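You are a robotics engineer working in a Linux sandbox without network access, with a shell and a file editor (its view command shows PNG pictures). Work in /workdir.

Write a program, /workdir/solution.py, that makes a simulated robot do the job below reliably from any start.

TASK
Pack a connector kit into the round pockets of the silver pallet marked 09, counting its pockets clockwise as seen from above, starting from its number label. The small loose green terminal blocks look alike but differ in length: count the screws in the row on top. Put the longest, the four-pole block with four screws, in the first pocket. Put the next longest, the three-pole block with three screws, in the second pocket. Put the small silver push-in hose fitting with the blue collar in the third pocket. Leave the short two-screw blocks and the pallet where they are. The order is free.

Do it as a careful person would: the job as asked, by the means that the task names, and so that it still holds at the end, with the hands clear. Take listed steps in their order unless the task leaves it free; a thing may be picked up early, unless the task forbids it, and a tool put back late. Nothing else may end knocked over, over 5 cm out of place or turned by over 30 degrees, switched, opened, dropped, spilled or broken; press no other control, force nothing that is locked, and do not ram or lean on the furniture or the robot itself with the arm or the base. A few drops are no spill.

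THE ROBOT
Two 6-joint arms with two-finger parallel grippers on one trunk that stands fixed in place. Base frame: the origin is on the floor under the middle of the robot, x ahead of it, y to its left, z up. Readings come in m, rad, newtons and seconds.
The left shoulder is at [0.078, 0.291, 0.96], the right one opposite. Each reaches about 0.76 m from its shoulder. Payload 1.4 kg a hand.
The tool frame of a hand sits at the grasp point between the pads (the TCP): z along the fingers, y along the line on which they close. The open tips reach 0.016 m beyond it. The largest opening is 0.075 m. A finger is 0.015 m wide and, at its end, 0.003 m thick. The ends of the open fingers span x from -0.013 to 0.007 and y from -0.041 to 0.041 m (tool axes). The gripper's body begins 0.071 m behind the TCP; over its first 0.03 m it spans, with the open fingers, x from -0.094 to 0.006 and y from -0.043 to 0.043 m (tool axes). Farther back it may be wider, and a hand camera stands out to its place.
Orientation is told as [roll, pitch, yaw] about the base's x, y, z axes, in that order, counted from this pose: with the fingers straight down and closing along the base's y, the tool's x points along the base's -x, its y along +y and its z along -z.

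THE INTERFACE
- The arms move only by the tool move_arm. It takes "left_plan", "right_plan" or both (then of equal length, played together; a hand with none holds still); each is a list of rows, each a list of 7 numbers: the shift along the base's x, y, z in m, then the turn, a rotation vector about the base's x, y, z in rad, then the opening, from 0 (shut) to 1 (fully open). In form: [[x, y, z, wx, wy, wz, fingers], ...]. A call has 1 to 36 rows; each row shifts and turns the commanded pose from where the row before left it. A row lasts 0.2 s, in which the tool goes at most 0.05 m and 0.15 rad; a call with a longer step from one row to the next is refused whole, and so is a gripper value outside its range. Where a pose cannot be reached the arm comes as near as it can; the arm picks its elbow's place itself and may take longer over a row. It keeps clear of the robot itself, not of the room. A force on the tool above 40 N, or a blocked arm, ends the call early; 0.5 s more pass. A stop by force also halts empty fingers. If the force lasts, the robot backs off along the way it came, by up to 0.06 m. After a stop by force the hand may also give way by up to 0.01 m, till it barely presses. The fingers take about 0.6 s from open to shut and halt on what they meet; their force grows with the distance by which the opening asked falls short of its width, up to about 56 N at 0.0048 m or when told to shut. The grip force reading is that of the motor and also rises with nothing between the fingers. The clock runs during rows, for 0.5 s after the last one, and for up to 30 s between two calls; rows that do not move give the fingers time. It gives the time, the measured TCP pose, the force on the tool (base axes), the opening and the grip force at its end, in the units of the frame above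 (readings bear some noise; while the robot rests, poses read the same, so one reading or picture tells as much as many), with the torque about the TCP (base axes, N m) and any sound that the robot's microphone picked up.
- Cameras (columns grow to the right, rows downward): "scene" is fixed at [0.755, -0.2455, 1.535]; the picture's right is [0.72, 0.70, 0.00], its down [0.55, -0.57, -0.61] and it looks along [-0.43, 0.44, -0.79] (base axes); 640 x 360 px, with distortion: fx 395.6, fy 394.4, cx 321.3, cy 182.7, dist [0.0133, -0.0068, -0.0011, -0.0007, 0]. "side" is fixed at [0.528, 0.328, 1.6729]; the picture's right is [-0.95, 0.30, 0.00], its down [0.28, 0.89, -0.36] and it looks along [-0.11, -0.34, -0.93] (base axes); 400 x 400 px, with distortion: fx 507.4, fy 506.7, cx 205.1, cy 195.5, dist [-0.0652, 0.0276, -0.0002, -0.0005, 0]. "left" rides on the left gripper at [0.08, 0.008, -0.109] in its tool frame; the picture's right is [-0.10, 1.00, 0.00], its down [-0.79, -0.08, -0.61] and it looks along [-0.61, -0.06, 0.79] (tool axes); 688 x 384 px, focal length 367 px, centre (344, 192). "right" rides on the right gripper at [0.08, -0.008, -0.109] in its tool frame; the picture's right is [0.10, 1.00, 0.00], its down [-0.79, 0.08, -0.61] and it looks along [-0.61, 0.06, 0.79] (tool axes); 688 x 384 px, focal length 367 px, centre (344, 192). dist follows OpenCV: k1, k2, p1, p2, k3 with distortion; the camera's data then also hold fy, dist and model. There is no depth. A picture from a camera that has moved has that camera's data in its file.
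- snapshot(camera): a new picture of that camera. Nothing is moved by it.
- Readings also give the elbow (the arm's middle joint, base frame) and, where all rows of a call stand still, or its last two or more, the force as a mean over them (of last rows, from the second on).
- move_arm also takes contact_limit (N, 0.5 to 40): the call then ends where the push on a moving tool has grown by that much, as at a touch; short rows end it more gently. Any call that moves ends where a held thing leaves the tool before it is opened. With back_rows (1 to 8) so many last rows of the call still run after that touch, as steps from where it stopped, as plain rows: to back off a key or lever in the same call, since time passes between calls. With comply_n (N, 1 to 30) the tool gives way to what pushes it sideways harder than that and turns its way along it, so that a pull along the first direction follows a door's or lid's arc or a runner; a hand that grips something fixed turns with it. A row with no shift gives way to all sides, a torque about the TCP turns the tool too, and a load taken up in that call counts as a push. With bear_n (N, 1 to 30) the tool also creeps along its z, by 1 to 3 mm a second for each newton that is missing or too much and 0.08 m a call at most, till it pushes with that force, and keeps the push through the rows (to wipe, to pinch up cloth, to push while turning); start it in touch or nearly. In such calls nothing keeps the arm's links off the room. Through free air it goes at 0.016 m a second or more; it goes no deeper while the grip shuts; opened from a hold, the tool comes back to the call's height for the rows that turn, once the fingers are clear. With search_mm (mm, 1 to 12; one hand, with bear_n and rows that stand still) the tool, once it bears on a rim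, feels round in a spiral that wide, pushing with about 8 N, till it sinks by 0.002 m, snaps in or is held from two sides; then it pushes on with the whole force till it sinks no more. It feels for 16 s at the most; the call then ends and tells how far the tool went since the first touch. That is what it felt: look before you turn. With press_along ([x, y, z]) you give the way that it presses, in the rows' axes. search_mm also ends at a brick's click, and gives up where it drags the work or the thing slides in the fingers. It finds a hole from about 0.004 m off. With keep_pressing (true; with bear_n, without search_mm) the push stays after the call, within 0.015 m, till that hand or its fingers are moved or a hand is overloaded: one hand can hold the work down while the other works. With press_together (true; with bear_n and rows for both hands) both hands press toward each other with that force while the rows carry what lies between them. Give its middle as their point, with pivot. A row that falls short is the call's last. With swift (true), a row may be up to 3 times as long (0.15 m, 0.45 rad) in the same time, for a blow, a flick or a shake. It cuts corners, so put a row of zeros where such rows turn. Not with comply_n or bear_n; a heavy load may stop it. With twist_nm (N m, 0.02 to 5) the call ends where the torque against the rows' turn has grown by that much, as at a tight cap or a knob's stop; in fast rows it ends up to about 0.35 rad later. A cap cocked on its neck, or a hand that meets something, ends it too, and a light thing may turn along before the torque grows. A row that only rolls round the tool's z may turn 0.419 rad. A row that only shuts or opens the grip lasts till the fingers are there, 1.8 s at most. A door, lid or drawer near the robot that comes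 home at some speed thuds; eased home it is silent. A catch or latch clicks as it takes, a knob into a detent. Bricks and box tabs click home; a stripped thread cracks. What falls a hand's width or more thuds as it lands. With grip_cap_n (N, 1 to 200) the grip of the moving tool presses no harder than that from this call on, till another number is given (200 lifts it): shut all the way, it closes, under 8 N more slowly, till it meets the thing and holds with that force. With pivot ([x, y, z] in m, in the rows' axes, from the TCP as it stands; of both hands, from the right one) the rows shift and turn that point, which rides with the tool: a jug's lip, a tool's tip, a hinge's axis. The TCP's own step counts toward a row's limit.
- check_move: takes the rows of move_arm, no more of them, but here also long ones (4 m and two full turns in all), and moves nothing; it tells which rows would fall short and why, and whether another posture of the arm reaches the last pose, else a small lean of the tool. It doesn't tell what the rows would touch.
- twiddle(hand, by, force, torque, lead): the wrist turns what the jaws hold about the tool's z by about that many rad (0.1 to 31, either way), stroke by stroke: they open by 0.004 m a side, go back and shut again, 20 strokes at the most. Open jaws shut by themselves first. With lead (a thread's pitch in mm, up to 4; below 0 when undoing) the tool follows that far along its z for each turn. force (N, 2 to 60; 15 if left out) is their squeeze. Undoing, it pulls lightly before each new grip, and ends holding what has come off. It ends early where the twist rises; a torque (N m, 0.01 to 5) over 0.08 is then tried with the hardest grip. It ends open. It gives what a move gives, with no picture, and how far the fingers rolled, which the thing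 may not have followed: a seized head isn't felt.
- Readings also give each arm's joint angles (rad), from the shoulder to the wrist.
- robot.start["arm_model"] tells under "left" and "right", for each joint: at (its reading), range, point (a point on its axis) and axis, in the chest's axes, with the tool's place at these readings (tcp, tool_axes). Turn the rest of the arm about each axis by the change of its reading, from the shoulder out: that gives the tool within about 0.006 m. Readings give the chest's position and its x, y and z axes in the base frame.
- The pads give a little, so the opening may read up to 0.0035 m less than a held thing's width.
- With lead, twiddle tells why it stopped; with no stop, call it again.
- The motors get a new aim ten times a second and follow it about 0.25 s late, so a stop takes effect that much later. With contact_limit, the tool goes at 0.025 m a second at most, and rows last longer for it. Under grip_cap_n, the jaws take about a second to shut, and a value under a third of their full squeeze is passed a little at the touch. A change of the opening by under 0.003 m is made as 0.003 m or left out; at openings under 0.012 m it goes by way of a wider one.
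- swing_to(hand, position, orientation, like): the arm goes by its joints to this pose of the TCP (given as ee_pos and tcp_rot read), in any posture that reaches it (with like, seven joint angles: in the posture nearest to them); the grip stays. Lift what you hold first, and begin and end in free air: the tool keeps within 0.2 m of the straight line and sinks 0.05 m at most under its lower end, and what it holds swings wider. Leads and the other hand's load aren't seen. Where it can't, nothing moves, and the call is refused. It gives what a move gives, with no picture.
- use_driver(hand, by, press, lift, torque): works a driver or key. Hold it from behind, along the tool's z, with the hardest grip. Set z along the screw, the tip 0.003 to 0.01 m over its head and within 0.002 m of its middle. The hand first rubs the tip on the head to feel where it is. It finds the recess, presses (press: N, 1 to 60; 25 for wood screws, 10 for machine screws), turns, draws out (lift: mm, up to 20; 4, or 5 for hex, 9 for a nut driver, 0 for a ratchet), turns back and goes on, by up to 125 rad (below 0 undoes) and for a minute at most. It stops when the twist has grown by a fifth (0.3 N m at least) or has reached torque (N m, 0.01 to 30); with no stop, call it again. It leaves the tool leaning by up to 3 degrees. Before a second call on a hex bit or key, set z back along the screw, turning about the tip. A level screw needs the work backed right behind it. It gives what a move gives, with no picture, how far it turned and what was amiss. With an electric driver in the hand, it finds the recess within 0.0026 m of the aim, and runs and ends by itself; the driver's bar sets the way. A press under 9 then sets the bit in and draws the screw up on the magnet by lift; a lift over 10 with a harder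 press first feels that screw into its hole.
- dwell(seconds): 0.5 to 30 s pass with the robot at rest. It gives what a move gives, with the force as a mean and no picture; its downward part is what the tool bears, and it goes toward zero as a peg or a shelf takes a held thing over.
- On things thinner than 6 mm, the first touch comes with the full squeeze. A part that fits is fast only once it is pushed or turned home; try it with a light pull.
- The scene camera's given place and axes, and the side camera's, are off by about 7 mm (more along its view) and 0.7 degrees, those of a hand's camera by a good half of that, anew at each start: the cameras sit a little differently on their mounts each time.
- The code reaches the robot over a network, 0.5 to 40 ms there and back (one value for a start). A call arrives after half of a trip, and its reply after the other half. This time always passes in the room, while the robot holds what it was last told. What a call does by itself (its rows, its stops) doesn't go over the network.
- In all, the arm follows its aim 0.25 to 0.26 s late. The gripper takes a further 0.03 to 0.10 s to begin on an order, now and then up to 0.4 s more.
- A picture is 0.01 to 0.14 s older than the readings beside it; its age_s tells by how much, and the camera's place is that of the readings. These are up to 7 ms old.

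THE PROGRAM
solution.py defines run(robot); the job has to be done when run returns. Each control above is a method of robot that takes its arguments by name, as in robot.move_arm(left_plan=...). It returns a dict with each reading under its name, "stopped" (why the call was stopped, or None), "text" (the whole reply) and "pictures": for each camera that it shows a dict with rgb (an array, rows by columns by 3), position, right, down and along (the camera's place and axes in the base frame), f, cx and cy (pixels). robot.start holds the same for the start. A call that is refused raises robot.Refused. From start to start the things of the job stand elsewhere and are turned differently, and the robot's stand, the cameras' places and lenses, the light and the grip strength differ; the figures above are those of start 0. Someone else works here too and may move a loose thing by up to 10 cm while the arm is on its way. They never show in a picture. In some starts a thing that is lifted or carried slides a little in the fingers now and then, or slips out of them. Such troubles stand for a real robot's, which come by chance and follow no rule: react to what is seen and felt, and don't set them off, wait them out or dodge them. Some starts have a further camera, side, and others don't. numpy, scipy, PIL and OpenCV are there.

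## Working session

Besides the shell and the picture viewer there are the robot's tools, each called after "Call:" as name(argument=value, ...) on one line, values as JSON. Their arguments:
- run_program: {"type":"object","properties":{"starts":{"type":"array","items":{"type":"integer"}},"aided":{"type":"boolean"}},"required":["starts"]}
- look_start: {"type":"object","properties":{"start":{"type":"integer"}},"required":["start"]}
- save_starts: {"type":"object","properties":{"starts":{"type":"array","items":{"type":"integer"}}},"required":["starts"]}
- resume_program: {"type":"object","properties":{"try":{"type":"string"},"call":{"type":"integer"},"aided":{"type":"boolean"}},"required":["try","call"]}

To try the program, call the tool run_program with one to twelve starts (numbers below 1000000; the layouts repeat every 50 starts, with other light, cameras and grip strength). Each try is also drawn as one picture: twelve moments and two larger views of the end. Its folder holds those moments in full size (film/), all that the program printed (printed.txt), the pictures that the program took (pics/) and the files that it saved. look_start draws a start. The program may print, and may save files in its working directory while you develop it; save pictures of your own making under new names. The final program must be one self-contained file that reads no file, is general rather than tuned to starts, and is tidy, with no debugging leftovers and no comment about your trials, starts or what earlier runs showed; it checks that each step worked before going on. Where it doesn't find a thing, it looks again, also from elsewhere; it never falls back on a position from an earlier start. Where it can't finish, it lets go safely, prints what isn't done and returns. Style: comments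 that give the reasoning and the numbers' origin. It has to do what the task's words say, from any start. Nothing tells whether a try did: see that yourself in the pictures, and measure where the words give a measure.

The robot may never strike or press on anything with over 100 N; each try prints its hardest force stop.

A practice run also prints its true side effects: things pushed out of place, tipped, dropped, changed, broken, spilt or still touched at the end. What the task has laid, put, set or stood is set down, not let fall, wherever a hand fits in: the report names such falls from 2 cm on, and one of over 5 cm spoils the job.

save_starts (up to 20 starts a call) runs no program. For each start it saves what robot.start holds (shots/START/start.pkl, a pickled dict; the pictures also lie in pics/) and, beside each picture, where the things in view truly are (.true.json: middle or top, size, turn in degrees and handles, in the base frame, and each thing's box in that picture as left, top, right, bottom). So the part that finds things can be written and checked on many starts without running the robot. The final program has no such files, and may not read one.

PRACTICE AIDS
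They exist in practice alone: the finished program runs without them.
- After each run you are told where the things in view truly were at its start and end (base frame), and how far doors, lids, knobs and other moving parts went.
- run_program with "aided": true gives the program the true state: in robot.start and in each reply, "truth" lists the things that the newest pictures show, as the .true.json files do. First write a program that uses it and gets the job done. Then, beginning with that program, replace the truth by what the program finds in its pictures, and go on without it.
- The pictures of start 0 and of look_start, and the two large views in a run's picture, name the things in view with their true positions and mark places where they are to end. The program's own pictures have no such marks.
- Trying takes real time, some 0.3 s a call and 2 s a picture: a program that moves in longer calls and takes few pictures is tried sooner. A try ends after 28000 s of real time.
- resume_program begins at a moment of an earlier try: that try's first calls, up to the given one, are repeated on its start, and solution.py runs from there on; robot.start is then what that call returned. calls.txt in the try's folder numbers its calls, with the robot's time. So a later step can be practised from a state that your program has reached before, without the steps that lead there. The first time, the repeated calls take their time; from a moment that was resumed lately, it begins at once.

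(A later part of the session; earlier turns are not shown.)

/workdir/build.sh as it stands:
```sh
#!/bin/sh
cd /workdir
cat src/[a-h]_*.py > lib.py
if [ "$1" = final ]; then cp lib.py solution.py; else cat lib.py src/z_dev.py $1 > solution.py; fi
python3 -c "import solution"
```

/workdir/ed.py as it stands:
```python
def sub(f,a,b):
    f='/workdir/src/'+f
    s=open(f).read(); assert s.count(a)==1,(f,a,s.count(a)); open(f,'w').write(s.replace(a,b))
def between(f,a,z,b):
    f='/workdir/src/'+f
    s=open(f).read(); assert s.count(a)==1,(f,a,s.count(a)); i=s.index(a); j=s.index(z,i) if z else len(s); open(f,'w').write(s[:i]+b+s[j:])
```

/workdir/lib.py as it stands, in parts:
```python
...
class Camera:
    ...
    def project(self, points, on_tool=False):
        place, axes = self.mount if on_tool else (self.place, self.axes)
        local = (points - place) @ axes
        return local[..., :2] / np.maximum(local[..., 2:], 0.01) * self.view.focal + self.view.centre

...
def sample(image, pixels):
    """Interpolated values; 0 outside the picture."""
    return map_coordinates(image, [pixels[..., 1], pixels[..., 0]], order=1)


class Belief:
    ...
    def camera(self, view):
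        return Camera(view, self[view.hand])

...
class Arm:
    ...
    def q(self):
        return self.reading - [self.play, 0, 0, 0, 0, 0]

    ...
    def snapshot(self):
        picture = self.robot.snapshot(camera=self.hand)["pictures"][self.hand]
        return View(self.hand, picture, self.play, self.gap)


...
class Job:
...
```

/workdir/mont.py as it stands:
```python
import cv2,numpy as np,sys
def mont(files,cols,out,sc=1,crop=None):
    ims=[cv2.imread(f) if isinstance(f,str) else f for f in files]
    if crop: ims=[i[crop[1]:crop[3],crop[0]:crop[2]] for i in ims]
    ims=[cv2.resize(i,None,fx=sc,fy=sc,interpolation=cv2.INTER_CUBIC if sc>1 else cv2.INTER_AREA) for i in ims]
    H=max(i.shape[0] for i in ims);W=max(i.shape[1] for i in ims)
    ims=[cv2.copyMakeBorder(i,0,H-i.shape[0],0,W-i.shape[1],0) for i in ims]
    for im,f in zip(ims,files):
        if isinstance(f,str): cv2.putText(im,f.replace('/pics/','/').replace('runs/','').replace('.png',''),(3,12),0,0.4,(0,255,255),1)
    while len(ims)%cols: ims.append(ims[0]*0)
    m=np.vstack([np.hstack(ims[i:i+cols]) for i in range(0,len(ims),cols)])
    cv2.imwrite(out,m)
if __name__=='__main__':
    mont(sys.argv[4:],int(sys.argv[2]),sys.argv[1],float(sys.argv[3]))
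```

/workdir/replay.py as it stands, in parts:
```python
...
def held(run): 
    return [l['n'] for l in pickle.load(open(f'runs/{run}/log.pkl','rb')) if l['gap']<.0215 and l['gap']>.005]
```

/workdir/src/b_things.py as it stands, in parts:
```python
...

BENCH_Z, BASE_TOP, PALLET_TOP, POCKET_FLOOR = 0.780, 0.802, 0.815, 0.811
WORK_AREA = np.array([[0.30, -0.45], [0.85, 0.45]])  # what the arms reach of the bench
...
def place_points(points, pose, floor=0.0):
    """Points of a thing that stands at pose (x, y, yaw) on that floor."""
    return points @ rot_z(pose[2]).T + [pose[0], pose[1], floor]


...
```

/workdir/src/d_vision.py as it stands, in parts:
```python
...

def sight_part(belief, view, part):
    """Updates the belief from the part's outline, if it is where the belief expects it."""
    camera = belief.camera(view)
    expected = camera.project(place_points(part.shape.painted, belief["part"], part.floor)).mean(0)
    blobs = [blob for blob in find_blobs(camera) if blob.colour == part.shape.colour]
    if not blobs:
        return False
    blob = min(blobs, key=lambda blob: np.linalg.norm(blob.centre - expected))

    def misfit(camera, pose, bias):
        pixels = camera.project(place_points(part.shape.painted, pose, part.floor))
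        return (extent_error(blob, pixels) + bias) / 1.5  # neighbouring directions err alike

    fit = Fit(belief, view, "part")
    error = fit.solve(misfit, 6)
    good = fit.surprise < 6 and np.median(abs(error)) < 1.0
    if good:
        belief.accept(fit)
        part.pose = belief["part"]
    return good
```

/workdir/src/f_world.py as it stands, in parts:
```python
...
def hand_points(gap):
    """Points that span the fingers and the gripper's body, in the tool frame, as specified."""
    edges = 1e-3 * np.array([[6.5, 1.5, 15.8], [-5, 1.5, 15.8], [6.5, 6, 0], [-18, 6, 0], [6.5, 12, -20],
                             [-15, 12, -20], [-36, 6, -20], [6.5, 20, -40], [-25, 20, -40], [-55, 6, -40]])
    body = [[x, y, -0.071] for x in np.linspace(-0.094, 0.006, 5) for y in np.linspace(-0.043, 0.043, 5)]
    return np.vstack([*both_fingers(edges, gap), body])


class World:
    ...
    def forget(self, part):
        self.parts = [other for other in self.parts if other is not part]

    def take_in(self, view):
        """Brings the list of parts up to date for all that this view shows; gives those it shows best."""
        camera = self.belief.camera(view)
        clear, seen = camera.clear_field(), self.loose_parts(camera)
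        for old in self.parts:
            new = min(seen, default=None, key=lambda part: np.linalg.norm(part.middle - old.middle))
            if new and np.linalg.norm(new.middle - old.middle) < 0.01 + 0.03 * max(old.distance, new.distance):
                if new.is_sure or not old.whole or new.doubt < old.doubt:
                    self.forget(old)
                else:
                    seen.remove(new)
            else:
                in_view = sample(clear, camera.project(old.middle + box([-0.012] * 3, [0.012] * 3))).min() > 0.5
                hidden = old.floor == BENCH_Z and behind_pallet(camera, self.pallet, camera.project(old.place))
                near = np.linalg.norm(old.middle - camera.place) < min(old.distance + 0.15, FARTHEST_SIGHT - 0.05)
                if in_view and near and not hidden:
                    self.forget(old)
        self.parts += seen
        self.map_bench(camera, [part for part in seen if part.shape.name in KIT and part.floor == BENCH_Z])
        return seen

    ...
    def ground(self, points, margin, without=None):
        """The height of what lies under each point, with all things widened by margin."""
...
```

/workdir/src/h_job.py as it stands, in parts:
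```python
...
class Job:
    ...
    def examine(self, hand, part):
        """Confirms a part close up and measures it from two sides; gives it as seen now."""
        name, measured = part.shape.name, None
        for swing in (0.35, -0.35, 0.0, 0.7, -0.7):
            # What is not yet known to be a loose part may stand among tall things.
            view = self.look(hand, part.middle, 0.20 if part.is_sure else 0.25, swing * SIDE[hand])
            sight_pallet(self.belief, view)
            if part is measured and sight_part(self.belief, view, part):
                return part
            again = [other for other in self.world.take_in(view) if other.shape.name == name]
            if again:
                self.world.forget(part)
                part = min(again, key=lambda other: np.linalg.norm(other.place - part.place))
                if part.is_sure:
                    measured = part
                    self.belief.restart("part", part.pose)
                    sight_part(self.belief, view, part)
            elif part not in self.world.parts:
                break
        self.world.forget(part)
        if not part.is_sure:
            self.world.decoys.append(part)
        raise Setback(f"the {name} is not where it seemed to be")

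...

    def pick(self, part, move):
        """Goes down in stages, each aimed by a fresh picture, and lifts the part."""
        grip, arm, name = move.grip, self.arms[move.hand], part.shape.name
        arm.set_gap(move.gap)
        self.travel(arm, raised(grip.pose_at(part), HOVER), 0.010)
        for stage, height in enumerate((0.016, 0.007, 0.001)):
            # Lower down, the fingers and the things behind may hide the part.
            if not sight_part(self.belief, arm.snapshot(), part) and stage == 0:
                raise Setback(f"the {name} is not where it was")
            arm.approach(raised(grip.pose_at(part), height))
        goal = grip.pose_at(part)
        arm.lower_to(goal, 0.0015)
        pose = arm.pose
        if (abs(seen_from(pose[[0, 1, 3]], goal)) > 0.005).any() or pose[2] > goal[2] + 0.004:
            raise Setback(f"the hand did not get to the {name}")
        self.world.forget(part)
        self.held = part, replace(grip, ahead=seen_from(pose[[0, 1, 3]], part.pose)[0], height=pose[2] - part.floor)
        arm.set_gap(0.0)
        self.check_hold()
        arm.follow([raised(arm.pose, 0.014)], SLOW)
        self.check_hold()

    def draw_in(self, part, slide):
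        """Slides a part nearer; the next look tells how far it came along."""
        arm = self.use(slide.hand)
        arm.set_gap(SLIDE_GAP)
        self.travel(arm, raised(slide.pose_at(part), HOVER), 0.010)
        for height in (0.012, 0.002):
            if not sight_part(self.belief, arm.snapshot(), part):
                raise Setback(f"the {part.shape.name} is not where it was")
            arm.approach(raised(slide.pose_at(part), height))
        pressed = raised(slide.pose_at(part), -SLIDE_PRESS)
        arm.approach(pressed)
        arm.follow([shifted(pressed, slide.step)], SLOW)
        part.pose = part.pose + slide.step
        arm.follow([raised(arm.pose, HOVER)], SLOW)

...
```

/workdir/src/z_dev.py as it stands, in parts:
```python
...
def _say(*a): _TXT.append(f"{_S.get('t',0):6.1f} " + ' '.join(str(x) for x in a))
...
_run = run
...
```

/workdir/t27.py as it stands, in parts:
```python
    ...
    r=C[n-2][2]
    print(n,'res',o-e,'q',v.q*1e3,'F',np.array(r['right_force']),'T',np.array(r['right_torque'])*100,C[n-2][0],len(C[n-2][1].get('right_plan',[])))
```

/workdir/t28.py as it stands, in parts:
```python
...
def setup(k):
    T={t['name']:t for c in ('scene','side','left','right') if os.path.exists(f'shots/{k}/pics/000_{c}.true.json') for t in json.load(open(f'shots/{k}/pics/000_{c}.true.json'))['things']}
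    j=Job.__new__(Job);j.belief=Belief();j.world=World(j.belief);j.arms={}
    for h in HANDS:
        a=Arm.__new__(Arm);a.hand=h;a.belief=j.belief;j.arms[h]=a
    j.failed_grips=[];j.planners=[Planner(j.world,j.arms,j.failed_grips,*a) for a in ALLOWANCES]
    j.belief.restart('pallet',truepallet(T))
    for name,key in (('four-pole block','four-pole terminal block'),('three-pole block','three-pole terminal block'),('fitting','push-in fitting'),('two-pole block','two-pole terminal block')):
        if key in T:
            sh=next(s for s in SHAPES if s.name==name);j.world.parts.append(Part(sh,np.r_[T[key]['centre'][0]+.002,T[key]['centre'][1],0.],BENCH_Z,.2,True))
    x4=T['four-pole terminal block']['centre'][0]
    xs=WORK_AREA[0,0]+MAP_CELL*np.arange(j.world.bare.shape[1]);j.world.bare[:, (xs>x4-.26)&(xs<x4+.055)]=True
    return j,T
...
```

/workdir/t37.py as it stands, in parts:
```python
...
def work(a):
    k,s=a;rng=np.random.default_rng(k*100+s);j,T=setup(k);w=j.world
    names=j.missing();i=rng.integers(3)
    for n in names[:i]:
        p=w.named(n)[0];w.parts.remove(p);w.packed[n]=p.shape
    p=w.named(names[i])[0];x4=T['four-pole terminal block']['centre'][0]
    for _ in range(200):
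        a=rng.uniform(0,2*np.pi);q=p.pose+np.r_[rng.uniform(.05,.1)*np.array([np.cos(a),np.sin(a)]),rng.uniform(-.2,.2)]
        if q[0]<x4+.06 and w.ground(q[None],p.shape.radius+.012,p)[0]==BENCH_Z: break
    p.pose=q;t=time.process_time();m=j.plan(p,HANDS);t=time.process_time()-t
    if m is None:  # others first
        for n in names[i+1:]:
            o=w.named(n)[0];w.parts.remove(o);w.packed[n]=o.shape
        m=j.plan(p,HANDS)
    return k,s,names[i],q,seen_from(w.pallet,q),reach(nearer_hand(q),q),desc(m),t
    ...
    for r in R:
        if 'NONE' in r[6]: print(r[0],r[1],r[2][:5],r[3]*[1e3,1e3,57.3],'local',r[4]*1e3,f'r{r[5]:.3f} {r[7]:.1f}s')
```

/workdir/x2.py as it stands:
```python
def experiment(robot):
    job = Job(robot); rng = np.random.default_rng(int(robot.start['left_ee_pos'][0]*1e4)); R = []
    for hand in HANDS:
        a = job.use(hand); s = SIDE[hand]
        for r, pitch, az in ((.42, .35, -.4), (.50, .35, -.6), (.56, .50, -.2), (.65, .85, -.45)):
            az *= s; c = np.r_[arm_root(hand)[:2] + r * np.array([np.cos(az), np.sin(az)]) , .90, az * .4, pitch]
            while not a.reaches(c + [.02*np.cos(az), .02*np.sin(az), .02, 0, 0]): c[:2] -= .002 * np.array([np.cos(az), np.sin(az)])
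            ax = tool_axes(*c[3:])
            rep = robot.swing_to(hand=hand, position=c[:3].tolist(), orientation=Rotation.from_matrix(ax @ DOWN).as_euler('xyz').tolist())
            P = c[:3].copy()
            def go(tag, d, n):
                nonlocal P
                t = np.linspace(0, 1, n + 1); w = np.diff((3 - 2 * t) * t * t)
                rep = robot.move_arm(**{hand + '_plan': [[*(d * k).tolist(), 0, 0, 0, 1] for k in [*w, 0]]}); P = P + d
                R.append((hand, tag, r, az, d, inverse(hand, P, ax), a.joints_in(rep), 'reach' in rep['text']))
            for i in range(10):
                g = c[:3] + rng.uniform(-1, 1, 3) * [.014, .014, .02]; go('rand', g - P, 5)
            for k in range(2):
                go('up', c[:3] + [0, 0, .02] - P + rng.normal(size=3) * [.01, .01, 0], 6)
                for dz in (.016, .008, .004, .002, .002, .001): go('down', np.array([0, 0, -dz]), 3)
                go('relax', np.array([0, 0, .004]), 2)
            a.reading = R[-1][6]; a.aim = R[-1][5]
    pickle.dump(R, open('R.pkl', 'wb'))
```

View /workdir/v/m.png

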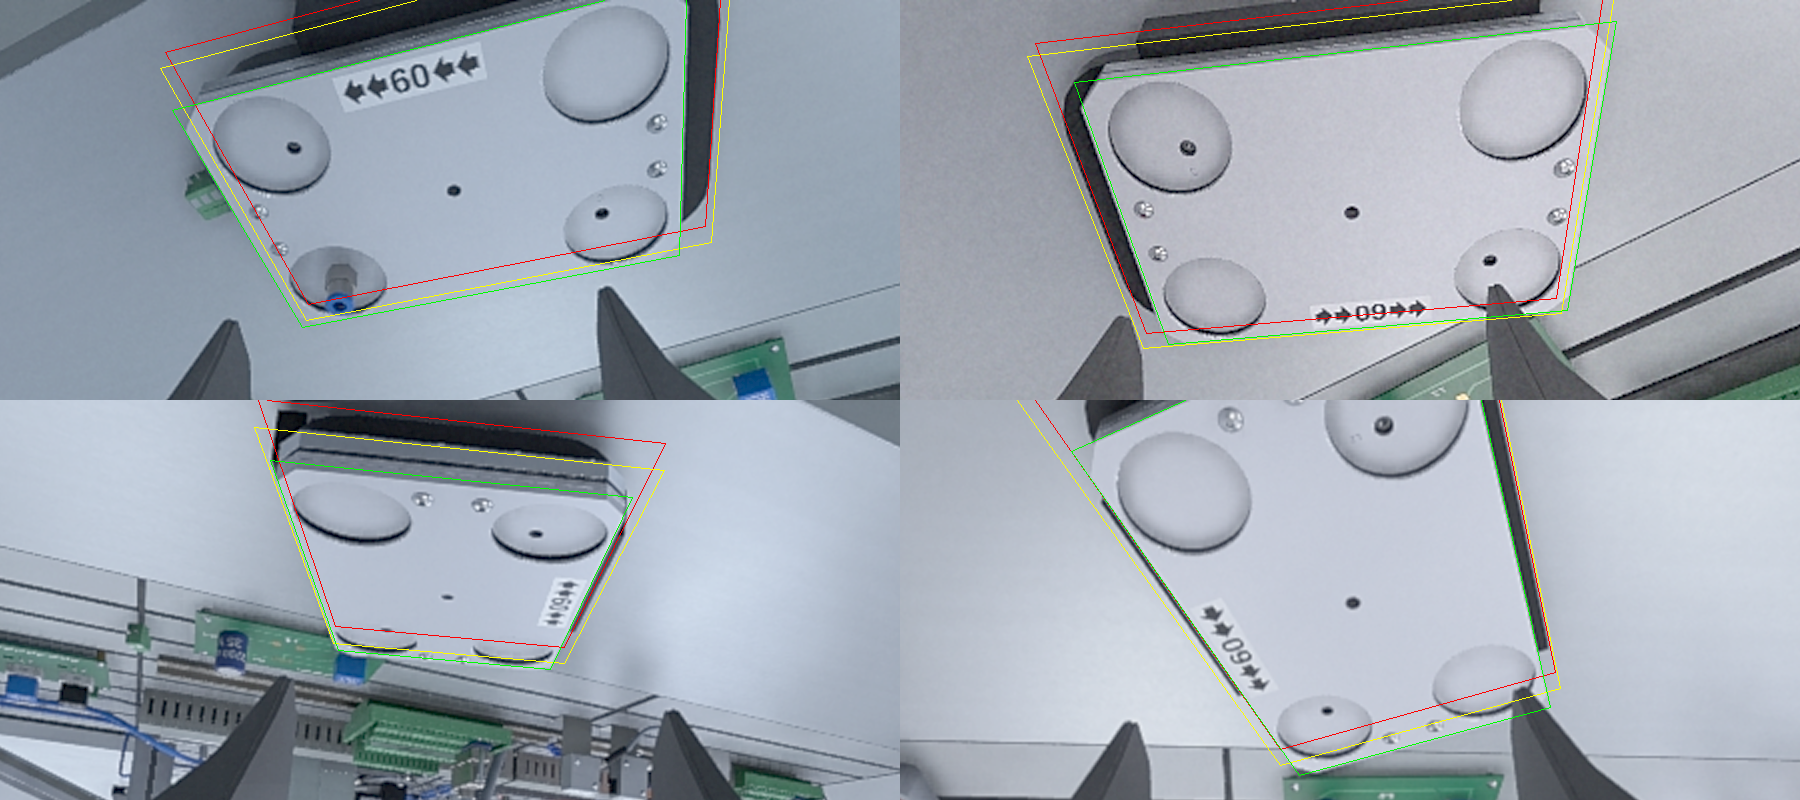

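```bash
cd /workdir && python3 - <<'E'
from ed import *
sub('b_things.py','0.780, 0.802, 0.815','0.780, 0.800, 0.815')
between('f_world.py','''    edges = 1e-3''','''    body = [[''','''    # Corners of a finger's cross section at five heights, in mm, with y counted from the pad.
    edges = 1e-3 * np.array([[6.5, 1.5, 15.8], [-5, 1.5, 15.8], [6.5, 6, 0], [-18, 6, 0],
                             [6.5, 8, -10], [-12, 8, -10], [-27, 6, -10], [6.5, 12, -20], [-15, 12, -20],
                             [-36, 6, -20], [6.5, 20, -40], [-25, 20, -40], [-55, 6, -40]])
''')
sub('d_vision.py','''def sight_part(belief, view, part):''','''def shows_in_place(camera, part):
    """Whether the part's colour fills its place, which also holds where its outline runs into a neighbour's."""
    core = (part.shape.painted + part.shape.painted.mean(0)) / 2
    pixels = camera.project(place_points(core, part.pose, part.floor))
    return np.mean(sample(camera.view.colour[part.shape.colour], pixels) > 0.35) > 0.7


def sight_part(belief, view, part):''')
sub('f_world.py','''                if in_view and near and not hidden:
''','''                if in_view and near and not hidden and not (old.is_sure and shows_in_place(camera, old)):
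''')
sub('h_job.py','''            elif part not in self.world.parts:
                break
        self.world.forget(part)
''','''            elif part not in self.world.parts:
                break
        if part is measured and part in self.world.parts:
            return part  # a neighbour spoilt all other views
        self.world.forget(part)
''')
sub('h_job.py','''    def pick(self, part, move):''','''    def track(self, arm, part):
        """Measures the part again from where the hand is; False if it doesn't show."""
        view = arm.snapshot()
        return sight_part(self.belief, view, part) or shows_in_place(self.belief.camera(view), part)

    def pick(self, part, move):''')
sub('h_job.py','''if not sight_part(self.belief, arm.snapshot(), part) and stage == 0:''','''if not self.track(arm, part) and stage == 0:''')
sub('h_job.py','''            if not sight_part(self.belief, arm.snapshot(), part):
''','''            if not self.track(arm, part):
''')
s=open('t37.py').read().replace('p.shape.radius+.012','p.shape.radius+.003').replace("w.ground(q[None],p.shape.radius+.003,p)[0]==BENCH_Z: break","w.ground(q[None],p.shape.radius+.003,p)[0]==BENCH_Z and (len(sys.argv)<3 or w.ground(q[None],p.shape.radius+.025,p)[0]>BENCH_Z): break").replace('range(200)','range(2000)')
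s=s.replace("print(r[0],r[1],r[2][:5]","print(r[0],r[1],r[2][:5]")
open('t37.py','w').write(s)
s=open('t28.py').read().replace("BENCH_Z,.2,True)","BENCH_Z,.2,True,1.)");open('t28.py','w').write(s)
E
./build.sh; time OMP_NUM_THREADS=1 OPENBLAS_NUM_THREADS=1 timeout 570 python3 t37.py 4 tight
```

```text
160 slides 1 none 0 cpu [0.1 1.8 5.4 9.1]
real	1m5.559s
user	2m9.157s
sys	0m0.113s
```

```bash
cd /workdir && mkdir -p mc && cp lib.py replay.py t28.py t37.py mont.py mc/ && ln -sfn ../shots mc/shots && (cd mc && OMP_NUM_THREADS=1 OPENBLAS_NUM_THREADS=1 nohup python3 t37.py 30 tight > out.txt 2>&1 &) ; cat > x5.py <<'E'

def experiment(robot):
    rng = np.random.default_rng(int(abs(robot.start['left_ee_pos'][0] * 1e4 + robot.start['right_force'][0] * 100)) + SEED)
    st = dict(n=0, drops=set(rng.choice(3, 2, replace=False).tolist()), armed=False)
    old_put = Job.put
    def put(j, move):
        st['armed'] = st['n'] in st['drops']; st['n'] += 1; st['name'] = j.held[0].shape.name
        return old_put(j, move)
    Job.put = put
    class R:
        start = robot.start; Refused = robot.Refused
        def __getattr__(s, k): return getattr(robot, k)
        def move_arm(s, **kw):
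            if not st['armed']: return robot.move_arm(**kw)
            st['armed'] = False; key = next(k for k in kw if k.endswith('plan')); rows = kw[key]
            k = int(rng.uniform(.3, .85) * (len(rows) - 3))
            r = dict(robot.move_arm(**{key: rows[:k] + [r[:6] + [.5] for r in rows[k:k + 3]] + [[0] * 7]}))
            r['stopped'] = 'emulated slip'; _say('DROP', st['name'])
            T = {t['name'][:4]: t for t in robot.snapshot(camera='scene').get('truth') or []}
            t = T.get(st['name'][:4].replace('fitt', 'push')); print('drop', st['name'][:4], t and (t['centre'], t['tilt'], t['foot_top_z']))
            return r
    _run(R())
SEED = 0
E
./build.sh x5.py
```

```text
(no output)
```

Call:
run_program(starts=[51,53,54,55,56,57,59,64], aided=true)

```text
start 51: the program ran to its end; ended at 435 s after 221 calls; force stops 0; side effects: none; picture: runs/019_start51/film.png
truly, at the start (base frame, m): four-pole terminal block middle [0.686, -0.06, 0.787], turned -90.0 degrees; front right pocket of pallet nine top [0.685, 0.177, 0.811], turned 12.0 degrees; three-pole terminal block middle [0.596, -0.04, 0.787], turned -90.0 degrees; front left pocket of pallet nine top [0.617, 0.162, 0.811], turned 12.0 degrees; push-in fitting middle [0.577, -0.267, 0.79], turned 123.0 degrees; rear left pocket of pallet nine top [0.593, 0.279, 0.811], turned 12.0 degrees; conveyor pallet middle [0.642, 0.221, 0.797], turned 12.0 degrees
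truly, at the end (base frame, m): four-pole terminal block middle [0.687, 0.178, 0.818], turned -101.0 degrees; front right pocket of pallet nine top [0.685, 0.177, 0.811], turned 12.0 degrees; three-pole terminal block middle [0.618, 0.164, 0.818], turned -104.0 degrees; front left pocket of pallet nine top [0.617, 0.162, 0.811], turned 12.0 degrees; push-in fitting middle [0.591, 0.28, 0.821], turned 153.0 degrees; rear left pocket of pallet nine top [0.593, 0.279, 0.811], turned 12.0 degrees; conveyor pallet middle [0.642, 0.221, 0.797], turned 12.0 degrees
drop four ([0.668, -0.055, 0.787], 90, [0.78, 0.794])
Setback: the right arm was stopped: emulated slip.
drop four ([0.629, -0.041, 0.787], 90, [0.78, 0.794])
Setback: the right arm was stopped: emulated slip.
Setback: the four-pole block is not where it seemed to be.
Setback: the four-pole block is not where it seemed to be.
The kit is packed.
VERDICT four 2.3/818 thre 1.9/818 push 2.0/821
t=435.3 calls=220 pics=62 cpu=37

start 53: the program ran to its end; ended at 350 s after 178 calls; force stops 0; side effects: none; picture: runs/019_start53/film.png
truly, at the start (base frame, m): four-pole terminal block middle [0.636, -0.06, 0.787], turned -90.0 degrees; front right pocket of pallet nine top [0.657, 0.183, 0.811], turned 69.0 degrees; three-pole terminal block middle [0.546, -0.04, 0.787], turned -90.0 degrees; front left pocket of pallet nine top [0.632, 0.118, 0.811], turned 69.0 degrees; push-in fitting middle [0.662, -0.179, 0.79], turned 57.0 degrees; rear left pocket of pallet nine top [0.521, 0.161, 0.811], turned 69.0 degrees; conveyor pallet middle [0.597, 0.171, 0.797], turned 69.0 degrees; two-pole terminal block middle [0.626, -0.13, 0.787], turned -90.0 degrees
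truly, at the end (base frame, m): four-pole terminal block middle [0.656, 0.185, 0.818], turned -102.0 degrees; front right pocket of pallet nine top [0.657, 0.183, 0.811], turned 69.0 degrees; three-pole terminal block middle [0.631, 0.12, 0.818], turned -108.0 degrees; front left pocket of pallet nine top [0.632, 0.118, 0.811], turned 69.0 degrees; push-in fitting middle [0.519, 0.163, 0.821], turned 73.0 degrees; rear left pocket of pallet nine top [0.521, 0.161, 0.811], turned 69.0 degrees; conveyor pallet middle [0.597, 0.171, 0.797], turned 69.0 degrees
Setback: the four-pole block is not where it was.
drop four ([0.657, -0.076, 0.787], 90, [0.78, 0.794])
Setback: the right arm was stopped: emulated slip.
drop four ([0.595, -0.05, 0.787], 90, [0.78, 0.794])
Setback: the right arm was stopped: emulated slip.
The kit is packed.
VERDICT four 2.3/818 thre 2.3/818 push 3.7/821
t=350.4 calls=177 pics=49 cpu=29

start 54: the program ran to its end; ended at 380 s after 184 calls; force stops 0; side effects: push-in fitting was let fall 4 cm into its place; picture: runs/019_start54/film.png
truly, at the start (base frame, m): four-pole terminal block middle [0.636, -0.01, 0.787], turned -90.0 degrees; front right pocket of pallet nine top [0.492, 0.238, 0.811], turned -152.0 degrees; three-pole terminal block middle [0.546, 0.01, 0.787], turned -90.0 degrees; front left pocket of pallet nine top [0.554, 0.271, 0.811], turned -152.0 degrees; push-in fitting middle [0.647, -0.15, 0.79], turned -72.0 degrees; rear left pocket of pallet nine top [0.61, 0.166, 0.811], turned -152.0 degrees; conveyor pallet middle [0.546, 0.207, 0.797], turned -152.0 degrees; two-pole terminal block middle [0.626, -0.08, 0.787], turned -90.0 degrees
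truly, at the end (base frame, m): four-pole terminal block middle [0.486, 0.24, 0.818], turned -97.0 degrees; front right pocket of pallet nine top [0.492, 0.238, 0.811], turned -152.0 degrees; three-pole terminal block middle [0.55, 0.272, 0.818], turned -94.0 degrees; front left pocket of pallet nine top [0.554, 0.271, 0.811], turned -152.0 degrees; push-in fitting middle [0.578, 0.114, 0.79], turned -79.0 degrees; rear left pocket of pallet nine top [0.61, 0.166, 0.811], turned -152.0 degrees; conveyor pallet middle [0.546, 0.207, 0.797], turned -152.0 degrees
drop fitt ([0.578, 0.114, 0.79], 0, [0.78, 0.799])
Setback: the left arm was stopped: emulated slip.
drop thre ([0.531, 0.216, 0.822], 90, [0.815, 0.829])
Setback: the left arm was stopped: emulated slip.
Not done, as no arm has a clear way to what is left. Not packed: fitting.
VERDICT four 7.2/818 thre 4.5/818 push 60.5/790
t=380.5 calls=183 pics=52 cpu=73

start 55: the program ran to its end; ended at 299 s after 162 calls; force stops 0; side effects: none; picture: runs/019_start55/film.png
truly, at the start (base frame, m): four-pole terminal block middle [0.636, -0.01, 0.787], turned -90.0 degrees; front right pocket of pallet nine top [0.593, 0.1, 0.811], turned 14.0 degrees; three-pole terminal block middle [0.546, 0.01, 0.787], turned -90.0 degrees; front left pocket of pallet nine top [0.525, 0.083, 0.811], turned 14.0 degrees; push-in fitting middle [0.515, -0.132, 0.79], turned -64.0 degrees; rear left pocket of pallet nine top [0.497, 0.198, 0.811], turned 14.0 degrees; conveyor pallet middle [0.549, 0.142, 0.797], turned 14.0 degrees; two-pole terminal block middle [0.626, -0.08, 0.787], turned -90.0 degrees
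truly, at the end (base frame, m): four-pole terminal block middle [0.597, 0.104, 0.818], turned 38.0 degrees; front right pocket of pallet nine top [0.593, 0.1, 0.811], turned 14.0 degrees; three-pole terminal block middle [0.524, 0.085, 0.818], turned -116.0 degrees; front left pocket of pallet nine top [0.525, 0.083, 0.811], turned 14.0 degrees; push-in fitting middle [0.495, 0.199, 0.821], turned -45.0 degrees; rear left pocket of pallet nine top [0.497, 0.198, 0.811], turned 14.0 degrees; conveyor pallet middle [0.549, 0.142, 0.797], turned 14.0 degrees
drop four ([0.659, 0.052, 0.787], 90, [0.78, 0.794])
Setback: the right arm was stopped: emulated slip.
drop thre ([0.533, 0.017, 0.787], 90, [0.78, 0.794])
Setback: the left arm was stopped: emulated slip.
The kit is packed.
VERDICT four 5.7/818 thre 2.9/818 push 2.6/821
t=298.9 calls=161 pics=45 cpu=39

start 56: the program ran to its end; ended at 287 s after 165 calls; force stops 0; side effects: none; picture: runs/019_start56/film.png
truly, at the start (base frame, m): four-pole terminal block middle [0.636, -0.06, 0.787], turned -90.0 degrees; front right pocket of pallet nine top [0.632, 0.201, 0.811], turned 22.0 degrees; three-pole terminal block middle [0.546, -0.04, 0.787], turned -90.0 degrees; front left pocket of pallet nine top [0.567, 0.175, 0.811], turned 22.0 degrees; push-in fitting middle [0.48, -0.028, 0.79], turned 164.0 degrees; rear left pocket of pallet nine top [0.523, 0.285, 0.811], turned 22.0 degrees; conveyor pallet middle [0.582, 0.237, 0.797], turned 22.0 degrees
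truly, at the end (base frame, m): four-pole terminal block middle [0.63, 0.203, 0.818], turned -100.0 degrees; front right pocket of pallet nine top [0.632, 0.201, 0.811], turned 22.0 degrees; three-pole terminal block middle [0.567, 0.176, 0.818], turned -104.0 degrees; front left pocket of pallet nine top [0.567, 0.175, 0.811], turned 22.0 degrees; push-in fitting middle [0.521, 0.286, 0.821], turned -150.0 degrees; rear left pocket of pallet nine top [0.523, 0.285, 0.811], turned 22.0 degrees; conveyor pallet middle [0.582, 0.237, 0.797], turned 22.0 degrees
drop four ([0.622, -0.051, 0.787], 90, [0.78, 0.794])
Setback: the right arm was stopped: emulated slip.
drop four ([0.624, -0.02, 0.787], 90, [0.78, 0.794])
Setback: the left arm was stopped: emulated slip.
The kit is packed.
VERDICT four 2.6/818 thre 1.0/818 push 2.3/821
t=286.7 calls=164 pics=45 cpu=20

start 57: the program ran to its end; ended at 332 s after 173 calls; force stops 0; side effects: none; picture: runs/019_start57/film.png
truly, at the start (base frame, m): four-pole terminal block middle [0.636, -0.11, 0.787], turned -90.0 degrees; front right pocket of pallet nine top [0.492, 0.138, 0.811], turned -107.0 degrees; three-pole terminal block middle [0.546, -0.09, 0.787], turned -90.0 degrees; front left pocket of pallet nine top [0.512, 0.205, 0.811], turned -107.0 degrees; push-in fitting middle [0.51, -0.207, 0.79], turned -5.0 degrees; rear left pocket of pallet nine top [0.626, 0.17, 0.811], turned -107.0 degrees; conveyor pallet middle [0.552, 0.154, 0.797], turned -107.0 degrees; two-pole terminal block middle [0.626, -0.18, 0.787], turned -90.0 degrees
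truly, at the end (base frame, m): four-pole terminal block middle [0.489, 0.138, 0.818], turned -44.0 degrees; front right pocket of pallet nine top [0.492, 0.138, 0.811], turned -107.0 degrees; three-pole terminal block middle [0.513, 0.204, 0.819], turned -110.0 degrees; front left pocket of pallet nine top [0.512, 0.205, 0.811], turned -107.0 degrees; push-in fitting middle [0.625, 0.17, 0.821], turned 17.0 degrees; rear left pocket of pallet nine top [0.626, 0.17, 0.811], turned -107.0 degrees; conveyor pallet middle [0.552, 0.154, 0.797], turned -107.0 degrees
truly, parts that move: inner left cupboard door turns from 0 (shut) to 100 (open) degrees: 0 at the start, 0 to 0 on the way, 0 at the end
drop fitt ([0.485, -0.042, 0.79], 0, [0.78, 0.799])
Setback: the right arm was stopped: emulated slip.
drop thre ([0.527, -0.067, 0.788], 90, [0.78, 0.795])
Setback: the right arm was stopped: emulated slip.
The kit is packed.
VERDICT four 3.8/818 thre 0.4/819 push 1.4/821
t=331.7 calls=172 pics=48 cpu=16

start 59: the program ran to its end; ended at 326 s after 187 calls; force stops 0; side effects: none; picture: runs/019_start59/film.png
truly, at the start (base frame, m): four-pole terminal block middle [0.586, -0.06, 0.787], turned -90.0 degrees; front right pocket of pallet nine top [0.506, 0.058, 0.811], turned -11.0 degrees; three-pole terminal block middle [0.496, -0.04, 0.787], turned -90.0 degrees; front left pocket of pallet nine top [0.437, 0.072, 0.811], turned -11.0 degrees; push-in fitting middle [0.495, -0.21, 0.79], turned -130.0 degrees; rear left pocket of pallet nine top [0.46, 0.188, 0.811], turned -11.0 degrees; conveyor pallet middle [0.484, 0.115, 0.797], turned -11.0 degrees; two-pole terminal block middle [0.576, -0.13, 0.787], turned -90.0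 degrees; capacitor middle [0.692, 0.152, 0.796], turned -87.0 degrees; cylinder housing middle [0.692, -0.135, 0.796], turned -53.0 degrees; cylinder housing middle [0.692, -0.182, 0.796], turned -16.0 degrees; relay middle [0.692, 0.227, 0.791], turned -87.0 degrees
truly, at the end (base frame, m): four-pole terminal block middle [0.501, 0.054, 0.818], turned -50.0 degrees; front right pocket of pallet nine top [0.506, 0.058, 0.811], turned -11.0 degrees; three-pole terminal block middle [0.436, 0.071, 0.818], turned -43.0 degrees; front left pocket of pallet nine top [0.437, 0.072, 0.811], turned -11.0 degrees; push-in fitting middle [0.461, 0.19, 0.821], turned -80.0 degrees; rear left pocket of pallet nine top [0.46, 0.188, 0.811], turned -11.0 degrees; conveyor pallet middle [0.484, 0.115, 0.797], turned -11.0 degrees; coil spring middle [0.694, -0.43, 0.792], turned -70.0 degrees; coil spring middle [0.694, -0.381, 0.792], turned -90.0 degrees
Setback: the four-pole block is not where it was.
Setback: the four-pole block is not where it seemed to be.
drop four ([0.523, -0.074, 0.787], 90, [0.78, 0.794])
Setback: the right arm was stopped: emulated slip.
drop four ([0.514, -0.018, 0.787], 90, [0.78, 0.794])
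Setback: the right arm was stopped: emulated slip.
The kit is packed.
VERDICT four 6.5/818 thre 2.0/818 push 2.7/821
t=326.3 calls=186 pics=55 cpu=34

start 64: the program ran to its end; ended at 263 s after 130 calls; force stops 0; side effects: three-pole terminal block was let fall 3 cm into its place; picture: runs/019_start64/film.png
truly, at the start (base frame, m): four-pole terminal block middle [0.586, -0.06, 0.787], turned -90.0 degrees; front right pocket of pallet nine top [0.5, 0.053, 0.811], turned -13.0 degrees; three-pole terminal block middle [0.496, -0.04, 0.787], turned -90.0 degrees; front left pocket of pallet nine top [0.432, 0.069, 0.811], turned -13.0 degrees; push-in fitting middle [0.541, -0.076, 0.79], turned 120.0 degrees; rear left pocket of pallet nine top [0.458, 0.185, 0.811], turned -13.0 degrees; conveyor pallet middle [0.479, 0.111, 0.797], turned -13.0 degrees; two-pole terminal block middle [0.576, -0.13, 0.787], turned -90.0 degrees; capacitor middle [0.692, 0.152, 0.796], turned -87.0 degrees; relay middle [0.692, 0.227, 0.791], turned -87.0 degrees
truly, at the end (base frame, m): four-pole terminal block middle [0.5, 0.051, 0.818], turned -50.0 degrees; front right pocket of pallet nine top [0.5, 0.053, 0.811], turned -13.0 degrees; three-pole terminal block middle [0.467, 0.004, 0.787], turned -73.0 degrees; front left pocket of pallet nine top [0.432, 0.069, 0.811], turned -13.0 degrees; push-in fitting middle [0.459, 0.185, 0.821], turned 133.0 degrees; rear left pocket of pallet nine top [0.458, 0.185, 0.811], turned -13.0 degrees; conveyor pallet middle [0.479, 0.111, 0.797], turned -13.0 degrees; coil spring middle [0.694, -0.43, 0.792], turned -70.0 degrees; coil spring middle [0.694, -0.381, 0.792], turned -90.0 degrees
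drop four ([0.566, -0.044, 0.787], 90, [0.78, 0.794])
Setback: the right arm was stopped: emulated slip.
drop thre ([0.467, 0.004, 0.787], 90, [0.78, 0.794])
Setback: the right arm was stopped: emulated slip.
Not done, as no arm has a clear way to what is left. Not packed: three-pole block.
VERDICT four 2.2/818 thre 73.8/787 push 1.3/821
t=263.1 calls=129 pics=36 cpu=55
```

```bash
cd /workdir && cat mc/out.txt; for r in 019_start54 019_start59 018_start39 019_start55; do echo $r; grep -B22 "pocket four" runs/$r/log.txt | head -23 | grep -v "pallet\|PLAN" | cut -c1-150 | sed 's/ thre\[.*//' | tail -14; done
```

```text
019_start54
 334.5 l   LOW [632.2  -0.9 800.4] err [-2.1 -0.9 -0.1] [ 1.3 -0.3 -0.1]
 336.6 l gap 0.0 -> 19.5 z 802.7
 338.3 l to [632.4  -2.  816.7  -1.5  48.1   0.1] err [-0.3  0.3 -3.8 -0.  -0.2  0.2]
 345.5 l to [478.  246.7 849.4  -7.3  48.    0. ] err [-0.8 -0.2 -0.9  0.2 -0.3 -0. ]
 345.5 SNAP 173 left four[484. 239. 833.]
 347.0 l   app [478.6 246.5 841.4] err [1.5 0.4 7.9]
 348.7 l   app [478.6 246.5 835.4] err [-0.3  1.6  0.6]
 350.1 l   app [478.6 246.5 830.4] err [1.1 1.7 2.1]
 351.2 l   LOW [478.6 246.5 831.4] err [1.2 1.7 1.3] [0.1 1.2 0.2]
 352.5 l gap 29.8 -> 29.6 z 832.6
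 355.0 l to [479.9 248.  860.6  -7.1  49.2   0.1] err [ 0.2 -0.1  1.4 -0.2  0.1  0.1]
 358.6 l to [473.8 239.  902.6  -7.3   6.    0. ] err [-1.  -1.   0.5 -0.1 -0.2 -0.1]
 360.5 SNAP 182 left four[486. 240. 818.]
 360.5  pocket four-pole block 4.1
019_start59
 241.9 r   LOW [502.4 -24.3 802.1] err [0.  1.  1.5] [1.2 1.2 0. ]
 244.1 r gap 0.0 -> 19.7 z 801.0
 245.8 r to [500.8 -24.2 815.   24.2  25.2   0. ] err [-0.2 -0.3 -1.4  0.  -0.2 -0.1]
 248.9 r to [494.   49.6 852.5  38.9  24.    0. ] err [-0.6  0.2  0.8 -0.1  0.1  0.2]
 248.9 SNAP 143 right four[502.  55. 839.]
 250.6 r   app [494.1  49.7 844.5] err [1.  0.1 3.2]
 252.1 r   app [494.1  49.7 838.5] err [-1.2  0.8 -3.4]
 253.2 r   app [494.1  49.7 833.5] err [-1.1  0.9  1. ]
 254.4 r   LOW [494.1  49.7 834.5] err [-0.9  0.9  1.2] [ 0.5 -0.4 -0. ]
 255.7 r gap 28.3 -> 28.6 z 836.9
 258.2 r to [492.9  49.8 864.9  39.3  23.6  -0. ] err [0.2 1.  5.9 0.  0.5 0.2]
 259.5 r to [465.7  37.1 896.6  38.9  21.    0. ] err [-4.  -2.2 -0.1  0.1 -0.9 -0. ]
 261.0 SNAP 152 right four[501.  54. 818.]
 261.0  pocket four-pole block 2.4
018_start39
 173.8 l   LOW [620.3 -32.2 800.4] err [-1.9 -1.   0.1] [0.  0.1 0.2]
 175.7 l gap 0.0 -> 19.5 z 800.3
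 177.5 l to [618.6 -33.3 814.3  -6.   48.1   0.1] err [-2.1  1.4 -5.8  0.  -0.7  0.3]
 184.2 l to [501.8 220.4 849.5 -10.2  48.    0. ] err [-1.2 -0.7 -1.6  0.4 -0.1  0.1]
 184.2 SNAP 100 left four[507. 235. 837.]
 185.8 l   app [502.8 219.9 841.5] err [ 1.4 -0.2  8.5]
 187.6 l   app [502.8 219.9 835.5] err [0.2 0.1 1.7]
 188.9 l   app [502.8 219.9 830.5] err [-0.4  0.1 -0.3]
 190.0 l   LOW [502.8 219.9 831.5] err [-0.4  0.1 -1.2] [0.1 1.1 0.1]
 191.3 l gap 29.8 -> 29.5 z 829.5
 193.9 l to [501.7 220.1 857.5 -10.3  49.1   0.2] err [ 0.1 -0.1  0.5 -0.   0.1  0. ]
 197.8 l to [497.4 212.7 902.6 -10.3   6.    0. ] err [-1.  -2.1  0.2 -0.2  0.  -0.2]
 199.2 SNAP 109 left four[508. 236. 818.]
 199.2  pocket four-pole block 3.1
019_start55
 116.0 r gap 0.0 -> 17.4 z 797.5
 117.7 r to [654.7  34.9 811.5  53.3  55.9   0.5] err [-1.3 -0.6 -5.1 -0.  -0.6  0.3]
 121.2 r to [588.7  84.3 845.   36.   56.    0. ] err [-1.8 -0.7 -5.1  0.2 -0.6  0. ]
 121.2 SNAP 66 right four[590.  98. 828.]
 122.7 r   app [588.7  84.1 837. ] err [-1.5  0.6  4.1]
 124.2 r   app [588.7  84.1 831. ] err [ 1.2  0.9 10.8]
 126.0 r   app [588.7  84.1 826. ] err [4.5 0.8 5.4]
 127.3 r   app [588.7  84.1 827. ] err [5.2 0.5 1.2]
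 128.4 r   LOW [588.7  84.1 827. ] err [4.8 0.5 1.4] [ 0.2  2.5 -0.1]
 130.0 r gap 27.7 -> 27.4 z 828.5
 132.6 r to [592.8  87.6 856.5  36.2  58.6  -0.2] err [-0.4 -1.3 -4.2 -0.3 -0.4 -0. ]
 134.7 r to [547.5  64.  882.6  36.   39.    0. ] err [-0.8 -0.5  0.  -0.2 -0.2 -0.1]
 137.3 SNAP 76 right four[597. 104. 818.]
 137.3  pocket four-pole block 3.0
```

```bash
cd /workdir && ./build.sh && cat mc/out.txt
```

```text
(no output)
```

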